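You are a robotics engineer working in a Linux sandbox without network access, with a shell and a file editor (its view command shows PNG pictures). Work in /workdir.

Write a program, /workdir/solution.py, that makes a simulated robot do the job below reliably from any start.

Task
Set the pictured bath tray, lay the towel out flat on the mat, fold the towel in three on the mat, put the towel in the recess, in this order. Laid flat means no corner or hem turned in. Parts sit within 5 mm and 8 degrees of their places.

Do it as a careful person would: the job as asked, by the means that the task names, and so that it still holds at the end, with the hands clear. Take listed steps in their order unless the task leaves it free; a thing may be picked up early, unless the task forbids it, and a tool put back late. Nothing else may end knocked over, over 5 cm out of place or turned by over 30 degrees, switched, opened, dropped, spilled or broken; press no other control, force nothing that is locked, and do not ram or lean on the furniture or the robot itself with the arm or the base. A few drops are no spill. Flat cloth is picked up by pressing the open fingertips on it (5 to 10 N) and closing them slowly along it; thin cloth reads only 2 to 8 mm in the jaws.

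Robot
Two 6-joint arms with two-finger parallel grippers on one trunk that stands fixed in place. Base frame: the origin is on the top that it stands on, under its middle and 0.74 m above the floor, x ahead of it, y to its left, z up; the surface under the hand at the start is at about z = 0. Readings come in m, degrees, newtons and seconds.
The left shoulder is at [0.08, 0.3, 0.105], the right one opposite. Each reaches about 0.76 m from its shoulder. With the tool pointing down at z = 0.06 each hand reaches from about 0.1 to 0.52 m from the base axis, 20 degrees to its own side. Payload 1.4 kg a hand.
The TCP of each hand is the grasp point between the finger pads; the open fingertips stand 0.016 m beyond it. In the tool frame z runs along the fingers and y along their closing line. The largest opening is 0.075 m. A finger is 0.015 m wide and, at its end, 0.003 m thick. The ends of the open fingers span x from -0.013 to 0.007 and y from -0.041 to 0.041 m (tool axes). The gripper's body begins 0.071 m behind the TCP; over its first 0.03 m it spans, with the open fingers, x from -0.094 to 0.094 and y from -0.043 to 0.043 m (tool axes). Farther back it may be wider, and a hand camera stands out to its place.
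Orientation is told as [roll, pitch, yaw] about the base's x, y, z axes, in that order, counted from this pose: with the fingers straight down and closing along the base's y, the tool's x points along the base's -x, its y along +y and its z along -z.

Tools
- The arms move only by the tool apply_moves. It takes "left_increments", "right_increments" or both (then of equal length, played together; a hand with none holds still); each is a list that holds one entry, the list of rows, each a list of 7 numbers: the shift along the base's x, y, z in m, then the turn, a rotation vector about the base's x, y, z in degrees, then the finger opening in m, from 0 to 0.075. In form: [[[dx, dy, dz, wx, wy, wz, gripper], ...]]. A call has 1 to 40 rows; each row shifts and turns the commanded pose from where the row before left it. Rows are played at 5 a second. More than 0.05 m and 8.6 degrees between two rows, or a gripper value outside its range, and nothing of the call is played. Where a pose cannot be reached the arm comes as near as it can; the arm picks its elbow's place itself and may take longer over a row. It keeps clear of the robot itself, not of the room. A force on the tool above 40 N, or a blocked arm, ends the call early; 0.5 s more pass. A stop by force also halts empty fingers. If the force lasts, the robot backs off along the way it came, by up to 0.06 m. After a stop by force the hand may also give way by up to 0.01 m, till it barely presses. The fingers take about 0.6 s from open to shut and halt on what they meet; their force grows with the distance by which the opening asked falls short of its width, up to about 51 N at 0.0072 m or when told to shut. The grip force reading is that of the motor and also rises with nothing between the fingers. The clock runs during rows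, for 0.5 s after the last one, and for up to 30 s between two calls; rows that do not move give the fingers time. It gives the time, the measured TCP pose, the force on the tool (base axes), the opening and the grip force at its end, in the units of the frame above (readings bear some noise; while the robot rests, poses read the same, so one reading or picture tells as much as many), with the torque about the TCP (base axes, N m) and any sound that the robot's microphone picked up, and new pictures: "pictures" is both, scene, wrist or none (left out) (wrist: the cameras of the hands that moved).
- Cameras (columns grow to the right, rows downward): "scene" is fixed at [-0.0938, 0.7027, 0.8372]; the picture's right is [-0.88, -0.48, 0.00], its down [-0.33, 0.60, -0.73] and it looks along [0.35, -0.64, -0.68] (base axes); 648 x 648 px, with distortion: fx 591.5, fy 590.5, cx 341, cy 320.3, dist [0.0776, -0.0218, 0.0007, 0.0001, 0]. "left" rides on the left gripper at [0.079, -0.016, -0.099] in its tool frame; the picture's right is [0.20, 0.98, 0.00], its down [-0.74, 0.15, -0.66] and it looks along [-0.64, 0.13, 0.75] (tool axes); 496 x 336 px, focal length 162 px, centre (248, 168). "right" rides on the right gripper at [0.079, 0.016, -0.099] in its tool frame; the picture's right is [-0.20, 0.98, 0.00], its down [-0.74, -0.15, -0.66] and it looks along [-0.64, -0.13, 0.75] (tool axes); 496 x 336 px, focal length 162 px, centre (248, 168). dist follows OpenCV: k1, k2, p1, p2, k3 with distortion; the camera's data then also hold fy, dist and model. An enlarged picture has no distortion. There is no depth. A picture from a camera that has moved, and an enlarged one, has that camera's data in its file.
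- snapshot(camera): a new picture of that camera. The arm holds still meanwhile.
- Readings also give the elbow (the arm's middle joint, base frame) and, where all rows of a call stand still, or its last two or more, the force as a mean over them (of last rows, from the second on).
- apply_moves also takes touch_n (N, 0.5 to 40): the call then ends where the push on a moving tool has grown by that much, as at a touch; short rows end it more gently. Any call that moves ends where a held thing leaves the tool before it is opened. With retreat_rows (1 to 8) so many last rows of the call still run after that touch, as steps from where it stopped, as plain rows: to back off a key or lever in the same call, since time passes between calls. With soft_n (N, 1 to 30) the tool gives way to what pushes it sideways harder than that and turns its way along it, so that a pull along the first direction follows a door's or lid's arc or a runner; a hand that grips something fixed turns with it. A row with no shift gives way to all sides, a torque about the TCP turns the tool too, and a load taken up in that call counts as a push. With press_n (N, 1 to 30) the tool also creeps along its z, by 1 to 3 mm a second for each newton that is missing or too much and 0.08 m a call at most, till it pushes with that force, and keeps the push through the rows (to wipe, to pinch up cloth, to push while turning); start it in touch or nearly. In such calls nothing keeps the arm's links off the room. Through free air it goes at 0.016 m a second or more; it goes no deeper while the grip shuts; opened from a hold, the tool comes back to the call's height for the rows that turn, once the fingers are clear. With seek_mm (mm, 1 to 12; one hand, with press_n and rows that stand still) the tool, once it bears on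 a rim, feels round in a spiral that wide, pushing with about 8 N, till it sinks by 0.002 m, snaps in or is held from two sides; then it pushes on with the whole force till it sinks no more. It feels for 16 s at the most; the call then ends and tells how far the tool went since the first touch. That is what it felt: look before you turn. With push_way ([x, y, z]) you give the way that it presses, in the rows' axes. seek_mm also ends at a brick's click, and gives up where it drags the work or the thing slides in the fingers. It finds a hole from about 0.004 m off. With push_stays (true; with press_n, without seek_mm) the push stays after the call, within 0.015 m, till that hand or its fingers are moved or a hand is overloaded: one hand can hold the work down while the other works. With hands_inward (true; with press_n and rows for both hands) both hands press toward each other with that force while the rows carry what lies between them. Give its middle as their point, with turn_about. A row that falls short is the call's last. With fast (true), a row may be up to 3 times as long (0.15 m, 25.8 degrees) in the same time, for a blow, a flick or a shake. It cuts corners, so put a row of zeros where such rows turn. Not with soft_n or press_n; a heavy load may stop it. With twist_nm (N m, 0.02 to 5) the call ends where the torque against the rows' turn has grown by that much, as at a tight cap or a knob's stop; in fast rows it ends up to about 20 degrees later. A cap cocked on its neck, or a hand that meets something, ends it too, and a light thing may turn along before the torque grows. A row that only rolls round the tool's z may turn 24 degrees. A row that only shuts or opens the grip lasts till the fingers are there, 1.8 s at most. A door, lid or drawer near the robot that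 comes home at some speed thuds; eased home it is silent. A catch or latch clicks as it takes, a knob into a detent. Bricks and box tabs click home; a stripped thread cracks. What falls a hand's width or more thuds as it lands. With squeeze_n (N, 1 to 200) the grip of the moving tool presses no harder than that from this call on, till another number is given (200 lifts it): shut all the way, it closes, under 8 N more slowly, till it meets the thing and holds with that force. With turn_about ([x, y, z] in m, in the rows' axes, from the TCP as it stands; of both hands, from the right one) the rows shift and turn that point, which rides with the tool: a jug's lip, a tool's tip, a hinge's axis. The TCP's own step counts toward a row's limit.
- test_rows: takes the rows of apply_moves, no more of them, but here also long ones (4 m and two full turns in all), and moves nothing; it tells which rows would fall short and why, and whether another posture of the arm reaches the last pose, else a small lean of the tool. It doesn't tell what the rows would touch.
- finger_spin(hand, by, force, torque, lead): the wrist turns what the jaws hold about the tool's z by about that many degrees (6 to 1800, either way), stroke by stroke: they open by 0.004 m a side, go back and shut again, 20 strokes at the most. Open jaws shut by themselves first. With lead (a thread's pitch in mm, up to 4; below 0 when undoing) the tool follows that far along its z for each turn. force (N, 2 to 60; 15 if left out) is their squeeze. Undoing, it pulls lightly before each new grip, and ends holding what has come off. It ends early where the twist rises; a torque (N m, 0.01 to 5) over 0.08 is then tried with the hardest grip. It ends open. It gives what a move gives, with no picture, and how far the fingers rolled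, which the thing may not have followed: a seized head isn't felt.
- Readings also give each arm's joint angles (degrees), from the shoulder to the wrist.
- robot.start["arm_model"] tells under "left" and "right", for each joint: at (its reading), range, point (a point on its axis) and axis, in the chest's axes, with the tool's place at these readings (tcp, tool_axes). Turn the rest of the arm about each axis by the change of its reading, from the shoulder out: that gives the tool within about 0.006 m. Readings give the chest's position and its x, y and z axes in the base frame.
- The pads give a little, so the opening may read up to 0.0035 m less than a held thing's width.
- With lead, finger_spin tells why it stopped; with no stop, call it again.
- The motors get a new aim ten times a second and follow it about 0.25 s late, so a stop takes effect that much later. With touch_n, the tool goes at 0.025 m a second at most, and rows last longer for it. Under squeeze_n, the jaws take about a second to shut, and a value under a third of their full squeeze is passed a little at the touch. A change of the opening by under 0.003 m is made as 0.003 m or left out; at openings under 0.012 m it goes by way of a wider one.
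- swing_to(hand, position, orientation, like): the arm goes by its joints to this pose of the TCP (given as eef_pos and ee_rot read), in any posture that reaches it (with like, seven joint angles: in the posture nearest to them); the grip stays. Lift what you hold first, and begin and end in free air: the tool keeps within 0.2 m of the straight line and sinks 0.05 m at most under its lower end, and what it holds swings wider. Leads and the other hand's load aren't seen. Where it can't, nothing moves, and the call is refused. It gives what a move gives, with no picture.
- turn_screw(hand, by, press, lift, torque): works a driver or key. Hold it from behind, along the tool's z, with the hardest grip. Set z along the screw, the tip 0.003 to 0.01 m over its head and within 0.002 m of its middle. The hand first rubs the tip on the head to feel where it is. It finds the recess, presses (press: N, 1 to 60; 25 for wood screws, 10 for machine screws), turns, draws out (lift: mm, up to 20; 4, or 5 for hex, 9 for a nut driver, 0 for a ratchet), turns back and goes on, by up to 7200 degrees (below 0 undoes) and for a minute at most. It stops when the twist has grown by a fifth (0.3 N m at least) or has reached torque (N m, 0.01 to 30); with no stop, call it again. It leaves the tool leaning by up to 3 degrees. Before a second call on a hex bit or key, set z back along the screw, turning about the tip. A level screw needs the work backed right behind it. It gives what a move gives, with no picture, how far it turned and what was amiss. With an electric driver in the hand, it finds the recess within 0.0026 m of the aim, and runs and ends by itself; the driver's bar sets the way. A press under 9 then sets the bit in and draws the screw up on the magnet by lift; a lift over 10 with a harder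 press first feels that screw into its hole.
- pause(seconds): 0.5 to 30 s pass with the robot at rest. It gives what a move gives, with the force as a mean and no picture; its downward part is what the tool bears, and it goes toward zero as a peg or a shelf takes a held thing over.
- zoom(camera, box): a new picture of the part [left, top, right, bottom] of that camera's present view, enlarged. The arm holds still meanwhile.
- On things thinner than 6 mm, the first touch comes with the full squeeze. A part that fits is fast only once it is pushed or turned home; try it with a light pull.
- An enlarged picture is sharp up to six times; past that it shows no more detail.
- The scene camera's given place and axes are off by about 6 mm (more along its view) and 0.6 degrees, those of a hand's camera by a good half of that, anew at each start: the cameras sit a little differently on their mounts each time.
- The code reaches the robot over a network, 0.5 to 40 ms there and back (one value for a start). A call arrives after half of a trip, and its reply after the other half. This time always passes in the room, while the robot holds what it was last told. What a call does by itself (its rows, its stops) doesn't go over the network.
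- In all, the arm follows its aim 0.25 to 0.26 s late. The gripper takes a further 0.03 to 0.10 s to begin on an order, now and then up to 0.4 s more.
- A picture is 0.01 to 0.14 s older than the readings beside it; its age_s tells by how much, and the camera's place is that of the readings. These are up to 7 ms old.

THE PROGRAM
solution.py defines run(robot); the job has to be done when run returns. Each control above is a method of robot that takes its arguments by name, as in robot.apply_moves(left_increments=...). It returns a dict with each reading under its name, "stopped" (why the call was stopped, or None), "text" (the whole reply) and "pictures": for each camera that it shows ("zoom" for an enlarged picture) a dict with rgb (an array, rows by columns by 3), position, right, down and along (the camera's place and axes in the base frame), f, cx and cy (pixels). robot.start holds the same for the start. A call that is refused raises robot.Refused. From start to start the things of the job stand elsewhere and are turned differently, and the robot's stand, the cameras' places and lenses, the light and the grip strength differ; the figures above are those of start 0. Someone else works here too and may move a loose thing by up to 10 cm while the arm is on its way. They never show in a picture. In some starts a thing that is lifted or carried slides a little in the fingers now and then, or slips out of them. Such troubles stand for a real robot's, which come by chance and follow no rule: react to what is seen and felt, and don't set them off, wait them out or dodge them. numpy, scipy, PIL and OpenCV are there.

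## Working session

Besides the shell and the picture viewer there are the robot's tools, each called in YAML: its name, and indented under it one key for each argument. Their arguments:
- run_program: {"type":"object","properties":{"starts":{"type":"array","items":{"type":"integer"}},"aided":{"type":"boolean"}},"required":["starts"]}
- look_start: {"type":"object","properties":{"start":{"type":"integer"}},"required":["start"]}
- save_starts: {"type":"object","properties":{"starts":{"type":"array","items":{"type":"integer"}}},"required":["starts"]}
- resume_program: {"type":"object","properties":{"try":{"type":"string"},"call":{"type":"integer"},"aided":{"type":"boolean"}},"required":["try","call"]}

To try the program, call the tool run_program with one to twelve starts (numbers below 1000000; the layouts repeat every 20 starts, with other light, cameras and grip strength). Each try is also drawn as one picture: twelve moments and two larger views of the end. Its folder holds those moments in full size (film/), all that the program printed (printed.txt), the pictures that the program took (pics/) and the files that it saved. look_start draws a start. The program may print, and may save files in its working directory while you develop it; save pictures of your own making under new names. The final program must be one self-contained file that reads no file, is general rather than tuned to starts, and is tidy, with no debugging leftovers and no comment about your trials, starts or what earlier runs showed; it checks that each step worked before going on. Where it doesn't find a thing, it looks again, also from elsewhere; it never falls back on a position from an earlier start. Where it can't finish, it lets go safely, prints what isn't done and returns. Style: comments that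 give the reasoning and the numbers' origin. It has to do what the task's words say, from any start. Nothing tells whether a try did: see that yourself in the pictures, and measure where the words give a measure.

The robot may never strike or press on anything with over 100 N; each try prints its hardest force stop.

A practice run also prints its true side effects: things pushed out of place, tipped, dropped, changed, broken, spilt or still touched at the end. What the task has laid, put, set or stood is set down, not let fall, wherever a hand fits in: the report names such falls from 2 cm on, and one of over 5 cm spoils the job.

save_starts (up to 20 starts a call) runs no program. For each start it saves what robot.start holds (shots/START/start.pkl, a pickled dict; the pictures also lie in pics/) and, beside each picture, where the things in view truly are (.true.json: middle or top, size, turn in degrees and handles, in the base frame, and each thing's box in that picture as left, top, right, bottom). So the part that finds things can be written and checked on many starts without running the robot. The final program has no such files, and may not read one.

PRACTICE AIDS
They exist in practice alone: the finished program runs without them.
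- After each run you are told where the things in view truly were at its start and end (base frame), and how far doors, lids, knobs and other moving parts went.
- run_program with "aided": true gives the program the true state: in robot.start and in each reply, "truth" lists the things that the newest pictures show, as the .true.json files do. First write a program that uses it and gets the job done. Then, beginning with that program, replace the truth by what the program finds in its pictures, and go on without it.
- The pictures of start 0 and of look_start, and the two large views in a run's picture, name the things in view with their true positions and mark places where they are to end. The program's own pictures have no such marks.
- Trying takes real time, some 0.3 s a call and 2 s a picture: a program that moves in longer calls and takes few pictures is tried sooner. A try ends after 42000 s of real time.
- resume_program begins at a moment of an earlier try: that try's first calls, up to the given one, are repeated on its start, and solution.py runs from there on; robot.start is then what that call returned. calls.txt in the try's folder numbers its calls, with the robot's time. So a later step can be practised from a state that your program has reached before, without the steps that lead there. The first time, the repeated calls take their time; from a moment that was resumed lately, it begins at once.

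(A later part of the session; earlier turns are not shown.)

```bash
cd /workdir; cat dev/lib.py; cat dev/t24.py; ls runs runs/012 runs/012/* | head -60
```

```text
import sys,glob,json,pickle,os,time
import numpy as np,cv2
for _f in sorted(glob.glob('/workdir/src/*.py')): exec(compile(open(_f).read(),_f,'exec'))
np.set_printoptions(precision=3,suppress=True,linewidth=170)
def start(i): return pickle.load(open(f'/workdir/shots/{i}/start.pkl','rb'))
def truth0(i):
    T={}
    for c in ['scene','left','right']:
        for t in json.load(open(f'/workdir/shots/{i}/pics/000_{c}.true.json'))['things']: T[t['name']]=t
    return T
def loadpic(path):
    c=json.load(open(path+'.json'));c['rgb']=cv2.imread(path+'.png')[...,::-1].copy();return c
def dots(view,pts,k=2,col=(255,0,0),im=None):
    if im is None: im=cv2.resize(view.rgb[...,::-1],None,fx=k,fy=k,interpolation=cv2.INTER_CUBIC)
    for u,v in np.clip(pts,-99,9999)*k: cv2.circle(im,(int(u),int(v)),1,col,-1)
    return im
def tile(ims,cols,out='/workdir/v/s.png'):
    h=max(i.shape[0] for i in ims);w=max(i.shape[1] for i in ims);rows=-(-len(ims)//cols);c=np.zeros((rows*h,cols*w,3),np.uint8)
    for k,i in enumerate(ims): c[k//cols*h:k//cols*h+i.shape[0],k%cols*w:k%cols*w+i.shape[1]]=i
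    cv2.imwrite(out,c)
def label(im,t):
    im=np.ascontiguousarray(im);cv2.putText(im,t,(3,13),0,.45,(0,0,0),3);cv2.putText(im,t,(3,13),0,.45,(0,255,255),1);return im
def load(run):
    d=pickle.load(open(f'/workdir/runs/{run}/log.pkl' if not run.endswith('pkl') else run,'rb'))
    return d['log'],d['extra']
def unpack(rep):
    rep=dict(rep);rep['pictures']={c:dict(p,rgb=cv2.imdecode(np.frombuffer(p['rgb'],np.uint8),1)[...,::-1].copy()) for c,p in rep['pictures'].items()};return rep
class Stub:
    def snapshot(s,camera): return s.rep
    def zoom(s,**k): return s.rep
def walk(run):
    """redo the calibration along a log; yields (index, arm, view, is_zoom, truth, rig)"""
    log,_=load(run);st=Stub();st.start=unpack(log[0][2]);rig=Rig(st);truth={};views=[];last={}
    for k,(name,kw,rep,wall) in enumerate(log):
        for t in rep.get('truth') or []: truth[t['name']]=dict(t,seen=k)
        if 'left_ee_rot' in rep:
            for a in rig.arms:a.read(rep)
        if name not in('snapshot','zoom'): continue
        st.rep=rep=unpack(rep)
        if kw['camera']=='scene':
            p=list(rep['pictures'].values())[0];views.append(View(p,camera_pose(p)));yield k,None,views[-1],name=='zoom',truth,rig;continue
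        arm=getattr(rig,kw['camera'])
        if name=='zoom':
            v=rig.view(arm,rep['pictures']['zoom']).at(last[arm].frame);v.fitted=last[arm].fitted;yield k,arm,v,True,truth,rig;continue
        v=last[arm]=rig.look(arm)
        if rig.survey is None:
            views.append(v)
            if arm is rig.right:
                tray=find_rectangle(views,like_wood,TRAY_HALF,TRAY_TOP);mat=find_rectangle(views,like_mat,np.full(2,MAT_HALF),0.0)
                rig.survey=Survey(rig.arms,tray,mat);rig.room=Room(rig.survey)
                for a,w in zip(rig.arms,views[-2:]):
                    w=w.at(a.camera());w.frame,w.fitted=rig.survey.locate(w,a,a.q);last[a]=w;yield k,a,w,False,truth,rig
        else: yield k,arm,v,False,truth,rig
def to_est(rig,truth):
    """transform from the true base frame to the survey's frame (through the tray)"""
    rec=truth['recess'];return rig.survey.tray@inverse(flat_pose(rec['top'][0],rec['top'][1],(rec['yaw']+90)*DEG)@pose([0,-RECESS_Y,0]))
def overlay(v,rig,k=1):
    P=np.vstack([apply(rig.survey.tray,np.vstack([TRAY_RIM,TRAY_HOLLOWS])[:,:3]),apply(rig.survey.mat,MAT_RIM[:,:3])]);P=P[v.depth(P)>.02][::2]
    im=cv2.resize(v.rgb[...,::-1],None,fx=k,fy=k,interpolation=cv2.INTER_CUBIC)
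    for u,w in np.clip(v.project(P),-9,9999)*k:
        if 0<=int(w)<im.shape[0] and 0<=int(u)<im.shape[1]: im[int(w),int(u)]=(0,0,255)
    return im
def ortho(v,xr,yr,step=.002,z=0.0):
    g=table_grid(xr,yr,step)[::-1,::-1]+z*UP;px=v.project(g);im=v.sample(px,v.rgb.astype(np.float32))*((px>0)&(px<v.size)).all(axis=-1)[...,None]
    return np.ascontiguousarray(im[...,::-1].astype(np.uint8)),lambda p:(int((g[0,0,1]-p[1])/step),int((g[0,0,0]-p[0])/step))
def runs(n): return sorted([os.path.basename(p) for p in glob.glob(f'/workdir/runs/{n}_*')],key=lambda s:int(s.split('start')[1]))
def cached():
    D=pickle.load(open('/workdir/dev/views.pkl','rb'))
    for run,L in D.items():
        for d in L:
            v=View.__new__(View);v.__dict__.update(d['view']);v.hidden=v.hidden.astype(np.float32);v.smooth=cv2.GaussianBlur(v.rgb.astype(np.float32),(0,0),.7);d['view']=v
        yield run,L
NAMES={'mouthwash':'mouthwash bottle','lotion':'lotion bottle','bath oil':'bath oil bottle','tub':'cotton bud tub','lid':'tub lid','dish':'soap dish','soap':'soap bar'}
def draw(im,v,th,f,col,k=1):
    if v.depth(th.corners(f)).min()<.02: return
    for h in th.hulls:
        px=np.clip(v.project(apply(f,h))*k-.5,-9999,9999);cv2.polylines(im,[cv2.convexHull(px.round().astype(np.int32))],True,col,1)
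def helds():
    L=pickle.load(open('/workdir/dev/held.pkl','rb'))
    for d in L:
        v=View.__new__(View);v.__dict__.update(d['view']);v.hidden=v.hidden.astype(np.float32);v.smooth=cv2.GaussianBlur(v.rgb.astype(np.float32),(0,0),.7);d['view']=v
    return L
def closes(names=None):
    L=[d for i in(0,1) for d in pickle.load(open(f'/workdir/dev/close{i}.pkl','rb')) if names is None or d['name'] in names]
    L.sort(key=lambda d:(int(d['run'].split('start')[1]),d['k']))
    return L
def cview(d):
    v=View.__new__(View);v.__dict__.update(d['view']);v.maps={};v.rgb=cv2.imdecode(np.frombuffer(v.rgb,np.uint8),1)
    v.hidden=np.unpackbits(v.hidden)[:v.rgb.shape[0]*v.rgb.shape[1]].reshape(v.rgb.shape[:2]).astype(np.float32);v.smooth=cv2.GaussianBlur(v.rgb.astype(np.float32),(0,0),.7);return v
def dishes(name='dish'):
    out=[]
    for d in closes(['dish','soap']):
        T=d['truth'];near=norm(np.subtract(T['soap']['centre'],T['dish']['centre'])[:2])<.025
        if near: d['name']='soap'
        if d['name']==name: out.append(d)
    return out
def true_frame(d,th):
    t=d['truth'][th.name];return d['E']@flat_pose(t['centre'][0],t['centre'][1],t['yaw']*DEG,t['centre'][2]-th.height/2)
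# tile: ortho view of the towel at each TOWEL note (+ optional peeks)
from lib import *
def frames(run):
    log,_=load(run);notes=open(f'/workdir/runs/{run}/notes.txt').read().split('\n')
    return log,notes
def towel_tiles(run,size=200,peeks=False,after=0,upto=9999):
    log,notes=frames(run);ims=[]
    for l in notes:
        m=re.match(r'\[(\d+) ',l)
        if not m: continue
        k=int(m.group(1))
        if not after<=k<=upto: continue
        if 'TOWEL' in l or (peeks and 'PEEK' in l):
            ks=[k]
            if 'PEEK' in l and peeks>1 and log[k+1][0]=='zoom': ks.append(k+1)
            for kk in ks:
                p=list(unpack(log[kk][2])['pictures'].values())[0];im=p['rgb'][...,::-1]
                if 'TOWEL' in l:
                    v=View(p,camera_pose(p));c=np.array([float(x) for x in re.search(r'at \[(.*?)\]',l).group(1).split()])
                    im,_=ortho(v,(c[0]-.21,c[0]+.21),(c[1]-.21,c[1]+.21),.42/size);t=re.search(r'open ([\d.]+)',l).group(1)
                else:
                    h,w=im.shape[:2];im=cv2.resize(im[:,(w-h)//2:(w+h)//2],(size,size),interpolation=cv2.INTER_AREA);t=l.split()[-1]
                ims.append(label(im,f'{run.split("start")[1]}:{kk} {t}'))
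    return ims
if __name__=='__main__':
    ims=[];cols=int(sys.argv[2]);size=int(sys.argv[3]);pk=int(sys.argv[4])
    for a in sys.argv[5:]:
        s,*r=a.split(':');t=towel_tiles(f'{sys.argv[1]}_start{s}',size,pk,*map(int,r));ims+=t+[np.zeros((size,size,3),np.uint8)]*(-len(t)%cols)
    tile(ims,cols)
runs:
002_start6
003_start16
004_start0
004_start16
004_start19
004_start8
005_start0
005_start15
006_start0
007_start0
007_start15
007_start2
007_start6
008_start0
008_start1
008_start10
008_start11
008_start2
008_start3
008_start4
008_start5
008_start6
008_start7
008_start8
008_start9
009_start0
009_start1
009_start11
009_start3
009_start5
009_start6
010_start0
010_start1
010_start2
011_start0
011_start1
011_start10
011_start11
011_start2
011_start3
011_start4
011_start5
011_start6
011_start7
011_start8
011_start9
012_start0
012_start1
012_start10
012_start11
012_start2
012_start3
012_start4
012_start5
012_start6
012_start7
012_start8
012_start9ls: cannot access 'runs/012': No such file or directory
ls: cannot access 'runs/012/*': No such file or directory
```

```bash
cd /workdir; for s in 0 11 2 7 4 10 5; do echo "== $s"; sed -n '/TRAY DONE/,/TOWEL DONE/p' runs/012_start$s/notes.txt | grep -E "TOWEL|TROUBLE|FLAT|FOLDED|fold|tow |span|FAILED" | cut -c1-175 | sed -e 's/ size / s/; s/ fill / f/; s/ blunt / b/; s/ short / sh/' | awk '!seen[substr($0,index($0,"]"))]++' | head -24; done
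```

```text
== 0
[1032 1044s] TOWEL True 1 True 0.252 s[0.154 0.221] f0.642 b0.034 sh0.107 at [0.374 0.405] -25 | open 0.26 top 0.082 (441,471,4) (424,340,3) (256,341,3) (403,
[1050 1081s] TOWEL True 1 True 0.641 s[0.283 0.274] f0.72 b0.0198 sh0.195 at [0.429 0.079] -28 | open 0.66 top 0.036 (499,184,3) (497,-101,3) (254,54,3) (362,
[1064 1107s] span 0.216 False -1 0.17149999999999999
[1078 1129s] TOWEL True 2 True 0.965 s[0.293 0.298] f0.962 b0.0039 sh0.282 at [0.282 0.076] 4 | open 0.99 top 0.01 (440,-60,3) (150,-82,3) (128,202,3) (416,23
[1078 1129s] tow 1 0.072 0.0
[1103 1168s] TOWEL True 2 True 0.801 s[0.291 0.296] f0.809 b0.0082 sh0.171 at [0.365 0.076] 7 | open 0.97 top 0.018 (512,-50,3) (247,-90,4) (200,202,3) (493,2
[1116 1192s] span 0.228 True 1 0.17149999999999999
[1131 1217s] TOWEL True 2 True 0.949 s[0.294 0.302] f0.928 b0.0076 sh0.218 at [0.378 0.053] -4 | open 0.99 top 0.01 (518,-91,5) (226,-87,4) (243,207,3) (536,1
[1131 1217s] tow -1 0.029 0.03
[1143 1236s] TROUBLE a move was cut shby the robot's guard
[1151 1250s] TOWEL True 1 True 0.603 s[0.295 0.296] f0.6 b0.0157 sh0.121 at [0.377 0.053] -2 | open 0.98 top 0.021 (513,-95,5) (223,-66,3) (238,200,3) (531,19
[1164 1272s] span 0.24 True 1 0.17149999999999999
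[1182 1300s] TOWEL True 3 False 0.939 s[0.289 0.296] f0.953 b0.0119 sh0.276 at [0.386 0.051] -1 | open 0.98 top 0.014 (529,-88,3) (241,-92,4) (250,203,3) (530
[1193 1324s] span 0.222 False -1 0.17149999999999999
[1204 1344s] TOWEL True 1 True 0.978 s[0.294 0.299] f0.968 b0.0043 sh0.28 at [0.314 0.057] -2 | open 0.99 top 0.012 (451,-95,3) (165,-84,3) (173,202,3) (464,2
[1204 1344s] tow 1 0.042 0.0
[1228 1380s] TOWEL True 2 True 0.415 s[0.224 0.293] f0.55 b0.027 sh0.118 at [0.39  0.053] -2 | open 0.99 top 0.009 (499,-93,3) (207,-91,4) (221,205,3) (507,19
[1248 1420s] TOWEL True 1 True 0.956 s[0.296 0.297] f0.946 b0.0065 sh0.28 at [0.35  0.337] -39 | open 0.98 top 0.009 (548,367,3) (375,129,4) (149,318,3) (334,
[1275 1465s] TOWEL True 3 True 0.819 s[0.295 0.293] f0.825 b0.0342 sh0.286 at [0.41  0.098] -27 | open 0.98 top 0.009 (603,158,3) (477,-100,5) (222,37,3) (349
[1275 1465s] FAILED the towel could not be laid out flat
[1275 1465s] TOWEL DONE False
== 11
[522 757s] TOWEL True 1 True 0.378 s[0.218 0.253] f0.596 b0.0308 sh0.171 at [0.407 0.439] 3 | open 0.39 top 0.057 (519,460,3) (471,353,3) (307,305,3) (377,565
[543 797s] TOWEL True 3 False 0.943 s[0.297 0.296] f0.936 b0.0086 sh0.284 at [0.431 0.106] -26 | open 0.96 top 0.015 (621,164,3) (497,-91,3) (244,33,3) (362,3
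[551 811s] TROUBLE the fingers have no hold on the towel
[565 832s] TOWEL True 3 False 0.941 s[0.296 0.298] f0.928 b0.0078 sh0.275 at [0.428 0.105] -25 | open 0.96 top 0.015 (621,166,3) (497,-91,3) (249,48,3) (358,2
[577 856s] span 0.185 True -1 0.1475
[589 876s] TOWEL True 1 True 0.869 s[0.268 0.304] f0.926 b0.0041 sh0.247 at [0.33  0.083] -2 | open 0.87 top 0.019 (437,-70,3) (190,-61,4) (203,225,3) (419,22
[589 876s] tow 1 0.046 0.0
[612 912s] TOWEL True 2 True 0.861 s[0.264 0.295] f0.965 b0.0021 sh0.249 at [0.378 0.074] 3 | open 0.87 top 0.027 (519,-69,6) (258,-81,3) (248,214,3) (467,220
[612 912s] tow -1 0.048 0.0
[631 943s] TOWEL True 1 True 0.949 s[0.296 0.299] f0.934 b0.0032 sh0.264 at [0.347 0.07 ] 2 | open 0.95 top 0.026 (498,-71,5) (207,-82,5) (195,214,3) (425,212
[641 962s] span 0.2 True -1 0.1595
[653 982s] TOWEL True 1 True 0.889 s[0.276 0.307] f0.913 b0.0058 sh0.247 at [0.32  0.074] -1 | open 0.88 top 0.024 (454,-73,3) (183,-65,3) (187,226,3) (400,21
[653 982s] tow 1 0.055 0.0
[675 1016s] TOWEL True 1 True 0.869 s[0.268 0.297] f0.953 b0.0034 sh0.234 at [0.376 0.067] 0 | open 0.85 top 0.024 (462,-74,3) (256,-81,3) (244,215,3) (450,19
[675 1016s] tow -1 0.047 0.0
[694 1044s] TOWEL True 1 True 0.908 s[0.273 0.304] f0.951 b0.0029 sh0.246 at [0.337 0.066] 1 | open 0.9 top 0.026 (460,-77,3) (207,-82,5) (200,214,3) (418,206
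[704 1062s] span 0.202 True -1 0.1595
[715 1081s] TOWEL True 1 True 0.951 s[0.292 0.301] f0.943 b0.0023 sh0.257 at [0.321 0.075] -2 | open 0.95 top 0.021 (457,-80,4) (171,-68,5) (180,216,3) (409,2
[715 1081s] tow 1 0.054 0.0
[740 1119s] TOWEL True 2 True 0.93 s[0.292 0.294] f0.94 b0.0064 sh0.254 at [0.378 0.067] -2 | open 0.94 top 0.018 (510,-85,4) (232,-75,4) (249,219,3) (472,191
[740 1119s] FAILED the towel could not be laid out flat
[740 1119s] TOWEL DONE False
== 2
[430 468s] TOWEL True 1 True 0.238 s[0.138 0.224] f0.669 b0.0418 sh0.107 at [0.404 0.347] -3 | open 0.25 top 0.08 (473,438,3) (466,300,3) (334,250,3) (405,458
[454 514s] TOWEL True 3 True 0.416 s[0.183 0.294] f0.674 b0.0213 sh0.126 at [0.444 0.054] -7 | open 0.45 top 0.045 (540,190,15) (498,-94,4) (398,-91,17) (460,
[468 546s] span 0.237 False 1 0.17149999999999999
[486 572s] TOWEL True 3 False 0.959 s[0.292 0.297] f0.961 b0.0018 sh0.28 at [0.38  0.059] -4 | open 0.97 top 0.012 (538,191,3) (514,-95,6) (228,-80,3) (255,21
[486 572s] tow -1 0.032 0.0
[494 585s] TROUBLE the fingers have no hold on the towel
[505 602s] TOWEL True 2 True 0.958 s[0.291 0.296] f0.969 b0.0018 sh0.282 at [0.38  0.058] -5 | open 0.97 top 0.008 (539,191,3) (512,-98,6) (222,-71,3) (249,21
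[515 620s] span 0.221 True -1 0.17149999999999999
[526 640s] TOWEL True 1 True 0.967 s[0.291 0.3  ] f0.964 b0.0025 sh0.278 at [0.324 0.059] 1 | open 0.97 top 0.013 (467,208,3) (470,-85,7) (193,-82,3) (180,202
[526 640s] tow 1 0.037 0.0
[551 678s] TOWEL True 2 True 0.976 s[0.294 0.299] f0.964 b0.0042 sh0.278 at [0.363 0.053] 3 | open 0.98 top 0.01 (504,207,3) (517,-85,4) (235,-97,3) (213,194,
[551 678s] FLAT
[551 678s] fold 1 0.16
[564 699s] PEEK folded
[574 712s] TOWEL True 1 True 0.627 s[0.192 0.301] f0.947 b0.0029 sh0.168 at [0.316 0.053] 0 | open 0.65 top 0.017 (319,202,15) (294,-81,15) (234,-96,3) (222,1
[574 712s] TROUBLE a fold did not come out straight
[577 714s] TOWEL True 1 True 0.637 s[0.193 0.305] f0.942 b0.0028 sh0.17 at [0.317 0.054] 0 | open 0.65 top 0.017 (319,202,15) (294,-81,15) (234,-96,3) (222,19
[590 735s] span 0.194 True -1 0.1595
[602 756s] TOWEL True 1 True 0.877 s[0.267 0.302] f0.947 b0.004 sh0.248 at [0.321 0.071] 0 | open 0.87 top 0.018 (438,223,3) (409,-73,4) (188,-64,3) (189,222,
[602 756s] tow 1 0.059 0.0
[624 790s] TOWEL True 1 True 0.868 s[0.277 0.297] f0.919 b0.0071 sh0.243 at [0.39  0.068] 2 | open 0.88 top 0.019 (511,211,3) (484,-72,9) (270,-85,3) (247,209
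[624 790s] tow -1 0.05 0.0
[645 822s] TOWEL True 1 True 0.959 s[0.297 0.303] f0.927 b0.0023 sh0.264 at [0.352 0.066] 3 | open 0.96 top 0.025 (489,222,3) (463,-69,3) (217,-86,3) (197,204
[658 844s] span 0.225 True 1 0.17149999999999999
== 7
[478 632s] TOWEL True 1 True 0.379 s[0.209 0.251] f0.629 b0.0252 sh0.159 at [0.384 0.476] 2 | open 0.39 top 0.065 (491,538,3) (483,408,3) (318,353,3) (334,603
[501 677s] TOWEL True 3 False 0.855 s[0.303 0.291] f0.843 b0.0075 sh0.244 at [0.419 0.093] -23 | open 0.87 top 0.029 (337,286,3) (556,176,3) (506,-95,3) (235,
[515 706s] span 0.23 False 1 0.17149999999999999
[533 733s] TOWEL True 3 False 0.965 s[0.297 0.297] f0.954 b0.0051 sh0.281 at [0.385 0.076] -1 | open 0.98 top 0.012 (242,226,3) (537,214,4) (524,-73,3) (245,-
[533 733s] TROUBLE the hem to be towed is out of reach
[542 742s] TOWEL True 3 False 0.969 s[0.297 0.295] f0.961 b0.0044 sh0.282 at [0.385 0.076] -1 | open 0.98 top 0.012 (242,226,3) (537,214,4) (524,-73,3) (245,-
[551 750s] TOWEL True 3 False 0.936 s[0.298 0.292] f0.938 b0.006 sh0.264 at [0.385 0.075] -2 | open 0.98 top 0.012 (242,226,3) (537,214,4) (524,-73,3) (245,-7
[564 773s] span 0.227 True 1 0.17149999999999999
[582 800s] TOWEL True 3 False 0.971 s[0.297 0.298] f0.955 b0.0056 sh0.277 at [0.377 0.059] 1 | open 0.99 top 0.014 (230,205,3) (524,212,4) (525,-80,3) (243,-9
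[588 806s] TOWEL True 2 True 0.932 s[0.297 0.297] f0.921 b0.0049 sh0.21 at [0.377 0.062] 1 | open 0.99 top 0.014 (230,205,3) (524,212,4) (525,-80,3) (243,-93,
[597 816s] TOWEL True 3 False 0.968 s[0.298 0.296] f0.953 b0.0054 sh0.28 at [0.379 0.059] 1 | open 0.99 top 0.014 (230,205,3) (524,212,4) (525,-80,3) (243,-93
[610 839s] span 0.235 True 1 0.17149999999999999
[628 866s] TOWEL True 3 False 0.965 s[0.293 0.296] f0.966 b0.0062 sh0.282 at [0.38  0.057] 1 | open 0.99 top 0.009 (233,203,3) (522,209,4) (533,-75,3) (245,-9
[634 872s] TOWEL True 2 True 0.916 s[0.294 0.298] f0.909 b0.0035 sh0.223 at [0.38  0.057] 2 | open 0.99 top 0.009 (233,203,3) (522,210,4) (533,-74,3) (245,-95
[643 883s] TOWEL True 3 False 0.967 s[0.293 0.298] f0.965 b0.0037 sh0.282 at [0.38  0.058] 2 | open 0.99 top 0.009 (233,204,3) (522,210,4) (533,-74,3) (245,-9
[643 883s] FAILED the towel could not be laid out flat
[643 883s] TOWEL DONE False
== 4
[316 375s] TOWEL True 1 True 0.406 s[0.241 0.231] f0.636 b0.0191 sh0.139 at [0.409 0.424] -43 | open 0.42 top 0.054 (542,444,3) (485,326,3) (320,347,3) (412,5
[335 423s] TOWEL True 1 True 0.623 s[0.297 0.268] f0.681 b0.0546 sh0.235 at [0.427 0.11 ] -31 | open 0.63 top 0.034 (513,147,3) (486,-80,3) (316,47,3) (367,30
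[350 456s] span 0.226 False 1 0.1475
[362 476s] TOWEL True 1 True 0.892 s[0.274 0.3  ] f0.947 b0.0024 sh0.249 at [0.359 0.082] -3 | open 0.89 top 0.029 (499,202,3) (467,-66,4) (221,-59,3) (237,23
[362 476s] tow -1 0.033 0.0
[381 509s] TOWEL True 1 True 0.983 s[0.299 0.297] f0.962 b0.0021 sh0.279 at [0.339 0.083] -5 | open 0.99 top 0.007 (493,219,5) (468,-76,3) (177,-46,3) (206,23
[381 509s] tow 1 0.02 0.0
[400 538s] TOWEL True 1 True 0.999 s[0.297 0.299] f0.977 b0.004 sh0.289 at [0.354 0.079] -5 | open 1.0 top 0.007 (516,207,4) (486,-84,6) (200,-57,3) (224,240,
[400 538s] FLAT
[400 538s] fold 1 0.166
[413 559s] PEEK folded
[423 578s] TOWEL True 1 True 0.652 s[0.196 0.304] f0.951 b0.0026 sh0.186 at [0.311 0.084] -7 | open 0.66 top 0.019 (335,224,11) (287,-61,12) (196,-49,3) (235,
[423 578s] fold -1 0.151
[444 621s] TOWEL True 1 True 0.361 s[0.11  0.299] f0.95 b0.0024 sh0.102 at [0.358 0.08 ] -9 | open 0.37 top 0.023 (345,227,9) (296,-59,11) (362,-63,21) (409,2
[444 621s] FOLDED
[471 665s] TOWEL True 1 True 0.351 s[0.302 0.109] f0.934 b0.0023 sh0.097 at [ 0.372 -0.196] 1 | open 0.37 top 0.032 (510,-151,15) (222,-160,19) (231,-224,29) 
[471 665s] TOWEL DONE True
== 10
[550 641s] TOWEL True 2 True 0.211 s[0.131 0.233] f0.604 b0.0244 sh0.091 at [0.364 0.336] -5 | open 0.24 top 0.084 (424,411,3) (421,273,3) (286,229,3) (324,46
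[575 685s] TOWEL True 3 True 0.746 s[0.283 0.285] f0.806 b0.0337 sh0.241 at [0.42  0.086] -20 | open 0.77 top 0.034 (574,184,4) (504,-97,3) (253,48,3) (345,26
[588 707s] span 0.23 True 1 0.17149999999999999
[606 734s] TOWEL True 3 False 0.96 s[0.291 0.298] f0.963 b0.0033 sh0.278 at [0.385 0.065] 0 | open 0.98 top 0.014 (527,208,4) (526,-82,5) (244,-85,3) (241,214
[606 734s] tow -1 0.039 0.0
[628 767s] TOWEL True 1 True 0.98 s[0.298 0.297] f0.965 b0.0036 sh0.285 at [0.352 0.062] 0 | open 1.0 top 0.008 (497,210,4) (491,-86,6) (200,-77,3) (205,210,5
[628 767s] FLAT
[628 767s] fold 1 0.166
[640 791s] PEEK folded
[650 806s] TOWEL True 1 True 0.608 s[0.189 0.3  ] f0.931 b0.0037 sh0.166 at [0.288 0.062] -10 | open 0.62 top 0.02 (307,209,11) (236,-69,9) (177,-69,3) (217,2
[650 806s] TROUBLE a fold did not come out straight
[653 808s] TOWEL True 1 True 0.617 s[0.191 0.303] f0.928 b0.0036 sh0.167 at [0.289 0.063] -10 | open 0.62 top 0.02 (307,209,11) (236,-69,9) (177,-69,3) (217,2
[667 832s] span 0.211 True -1 0.1595
[679 852s] TOWEL True 1 True 0.821 s[0.262 0.303] f0.901 b0.0022 sh0.228 at [0.308 0.062] 0 | open 0.83 top 0.033 (385,193,3) (406,-85,9) (179,-74,3) (182,213
[693 877s] span 0.251 False 1 0.17149999999999999
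[711 905s] TOWEL True 3 True 0.925 s[0.286 0.297] f0.946 b0.0049 sh0.243 at [0.404 0.085] -15 | open 0.94 top 0.023 (514,186,3) (499,-94,6) (227,-20,3) (308,2
[722 926s] span 0.22 True -1 0.1595
[734 946s] TOWEL True 1 True 0.984 s[0.298 0.299] f0.961 b0.0034 sh0.285 at [0.331 0.062] -2 | open 0.99 top 0.008 (478,205,3) (471,-92,7) (179,-69,3) (187,21
[757 983s] TOWEL True 1 True 0.629 s[0.19  0.306] f0.943 b0.0027 sh0.178 at [0.291 0.065] -2 | open 0.64 top 0.019 (290,213,11) (292,-78,18) (190,-70,3) (206,
[757 983s] fold -1 0.139
[782 1028s] TOWEL True 1 True 0.366 s[0.115 0.301] f0.917 b0.0049 sh0.101 at [0.333 0.066] -6 | open 0.38 top 0.026 (305,213,9) (282,-77,13) (358,-76,26) (359
[782 1028s] FOLDED
[809 1070s] TOWEL True 1 True 0.361 s[0.298 0.113] f0.938 b0.0052 sh0.102 at [ 0.342 -0.191] 2 | open 0.37 top 0.036 (479,-155,15) (193,-161,18) (208,-234,28)
[809 1070s] TOWEL DONE True
== 5
[2094 2155s] TOWEL True 1 True 0.273 s[0.154 0.214] f0.724 b0.0214 sh0.033 at [0.462 0.386] 9 | open 0.26 top 0.082 (512,471,3) (523,361,3) (427,276,10) (400,
[2097 2160s] TROUBLE the towel is no longer where it was
[2102 2167s] TOWEL True 1 True 0.27 s[0.155 0.215] f0.706 b0.0208 sh0.116 at [0.463 0.387] 10 | open 0.26 top 0.082 (515,470,3) (526,359,3) (429,275,10) (403,
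[2129 2216s] TOWEL False 3 False 0.375 s[0.187 0.238] f0.733 b0.0065 sh0.11 at [0.408 0.032] 30 | open 0.42 top 0.068 (453,212,27) (515,9,3) (470,-53,15) (382
[2147 2244s] TOWEL True 3 False 0.343 s[0.195 0.205] f0.745 b0.0087 sh0.121 at [0.431 0.051] 42 | open 0.42 top 0.068 (454,212,27) (516,9,3) (470,-53,15) (383
[2162 2280s] TROUBLE a move was stopped in row 3 (left hand): the force on the tool passed its limit at 41 N (the readings are from after the stop); the commanded pose is now 
[2182 2314s] TOWEL False 2 True 0.323 s[0.269 0.176] f0.594 b0.1481 sh0.104 at [0.431 0.423] -20 | open 0.45 top 0.056 (332,592,17) (526,439,7) (497,342,19) (
[2190 2334s] TOWEL False 1 True 0.456 s[0.292 0.19 ] f0.717 b0.0098 sh0.149 at [0.412 0.422] -29 | open 0.45 top 0.056 (332,592,17) (526,439,7) (497,342,19) (
[2200 2352s] TROUBLE the fingers have no hold on the towel
[2205 2360s] TOWEL False 1 True 0.458 s[0.293 0.191] f0.714 b0.0097 sh0.114 at [0.412 0.423] -29 | open 0.45 top 0.051 (332,592,17) (527,439,7) (496,331,14) (
[2214 2378s] TOWEL True 1 True 0.468 s[0.298 0.192] f0.714 b0.0111 sh0.116 at [0.41  0.445] -28 | open 0.45 top 0.051 (332,592,17) (527,439,7) (496,331,14) (3
[2235 2420s] TOWEL True 1 True 0.513 s[0.21  0.373] f0.569 b0.0952 sh0.106 at [0.398 0.124] 48 | open 0.51 top 0.037 (316,293,25) (522,161,7) (466,-58,5) (391
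[2256 2464s] TOWEL True 1 True 0.577 s[0.278 0.297] f0.609 b0.0074 sh0.164 at [0.348 0.374] -40 | open 0.58 top 0.037 (327,581,15) (513,416,8) (331,186,6) (38
[2264 2475s] TOWEL True 1 True 0.576 s[0.274 0.301] f0.608 b0.0109 sh0.166 at [0.359 0.371] -39 | open 0.58 top 0.037 (330,580,15) (515,415,8) (333,185,6) (38
[2264 2475s] FAILED the towel could not be laid out flat
[2264 2475s] TOWEL DONE False
```

```bash
cd /workdir/dev; python3 t24.py 012 11 170 0 0 11 2 4 10 7
```

```text
Traceback (most recent call last):
  File "/workdir/dev/t24.py", line 28, in <module>
    s,*r=a.split(':');t=towel_tiles(f'{sys.argv[1]}_start{s}',size,pk,*map(int,r));ims+=t+[np.zeros((size,size,3),np.uint8)]*(-len(t)%cols)
                        ~~~~~~~~~~~^^^^^^^^^^^^^^^^^^^^^^^^^^^^^^^^^^^^^^^^^^^^^^^
  File "/workdir/dev/t24.py", line 19, in towel_tiles
    v=View(p,camera_pose(p));c=np.array([float(x) for x in re.search(r'at \[(.*?)\]',l).group(1).split()])
                                                           ^^^^^^^^^^^^^^^^^^^^^^^^^^^^^^^^^^
AttributeError: 'NoneType' object has no attribute 'group'
```

```bash
cd /workdir/dev; sed -i "s/if 'TOWEL' in l or/if 'TOWEL DONE' in l: continue\n        if 'TOWEL' in l or/" t24.py; python3 t24.py 012 11 170 0 0 11 2 4 10 7
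```

```text
(no output)
```

View /workdir/v/s.png

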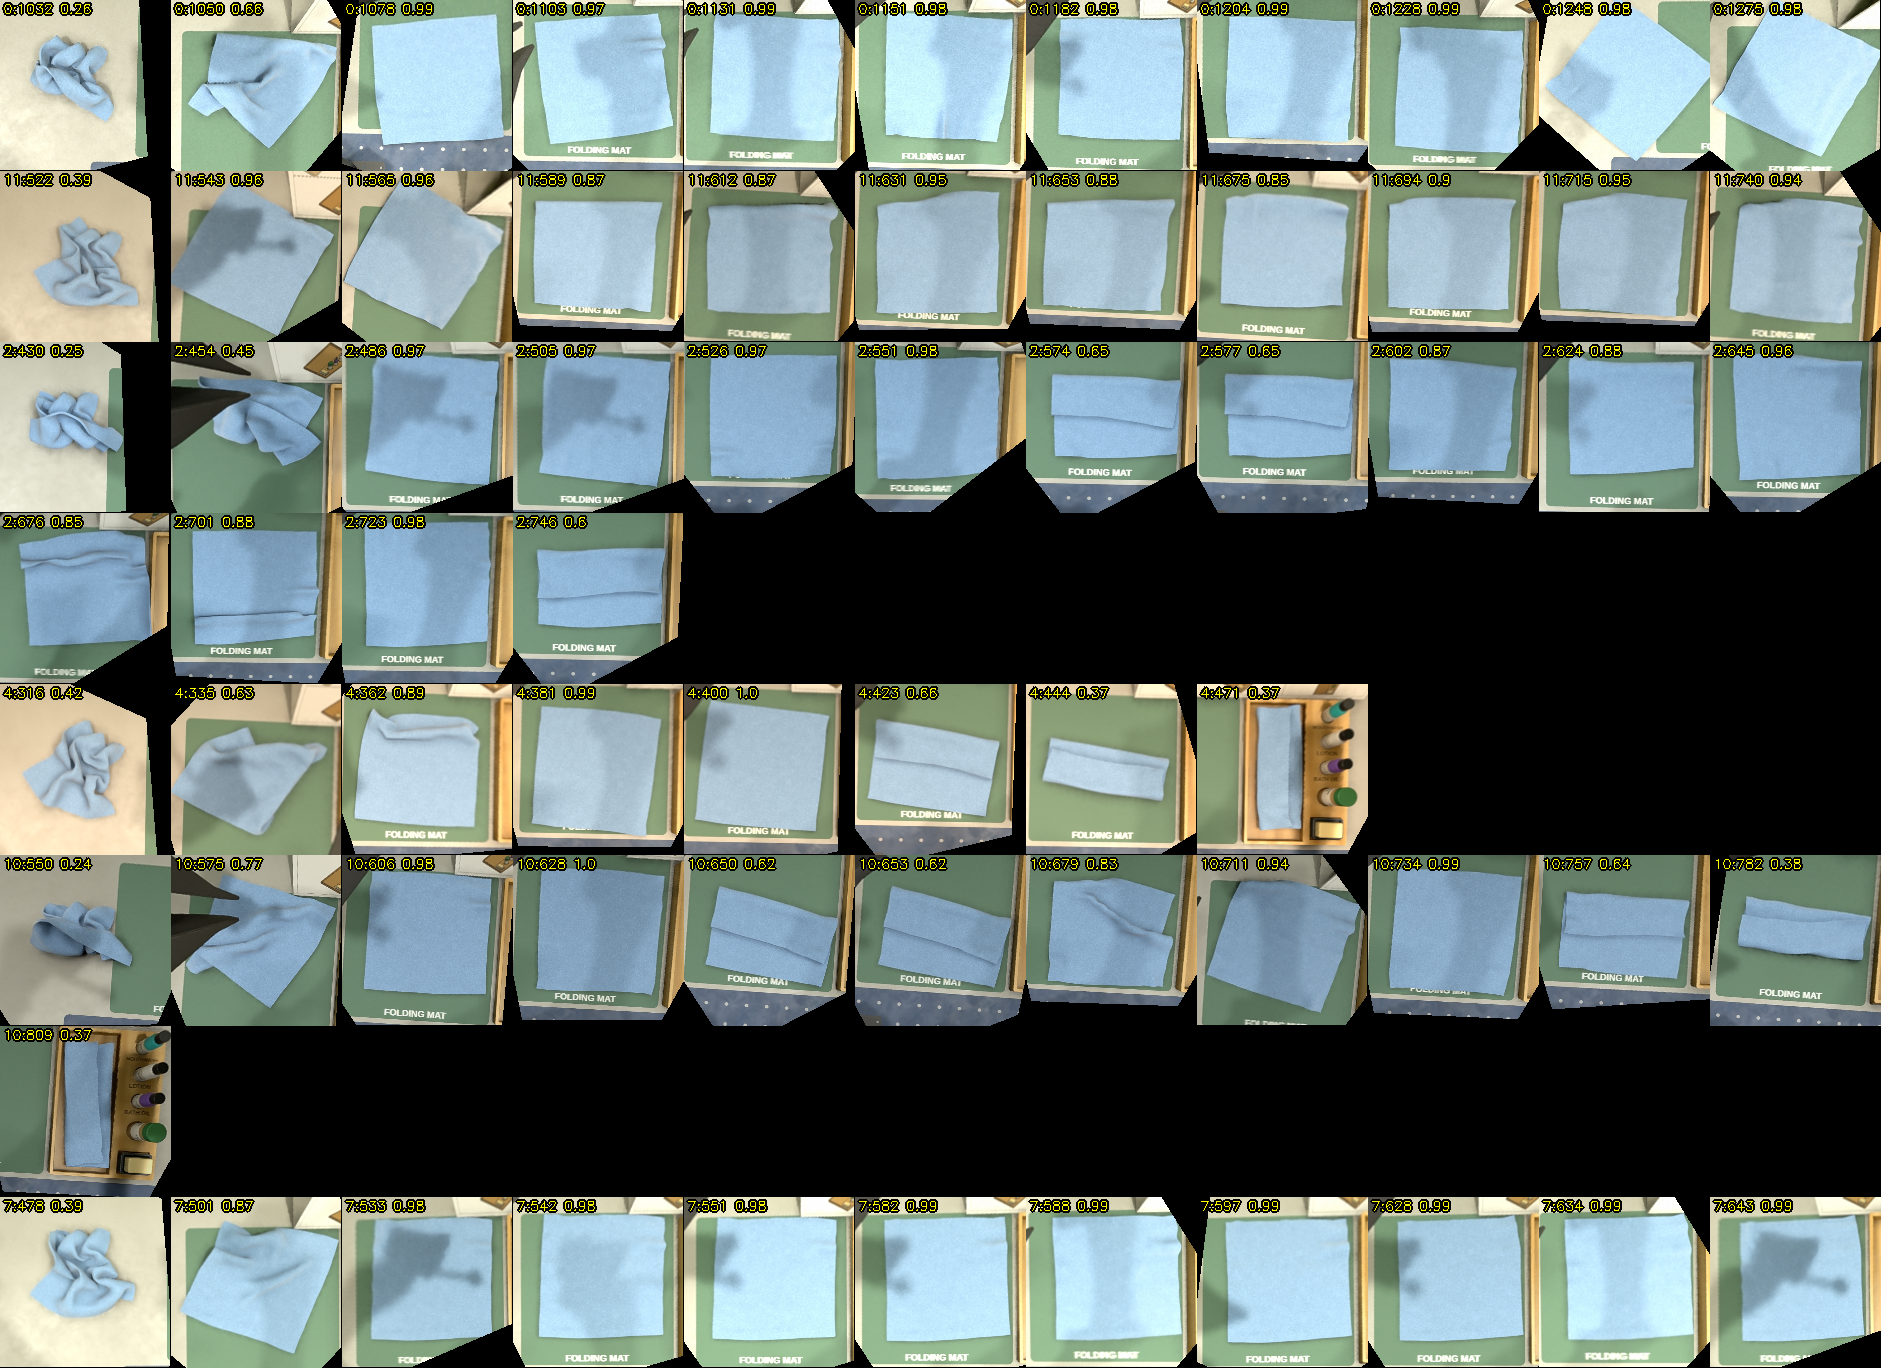

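```bash
cd /workdir/dev; python3 t24.py 012 6 300 1 11:570:660 10:600:735 0:1060:1080 0:1190:1205
```

```text
(no output)
```

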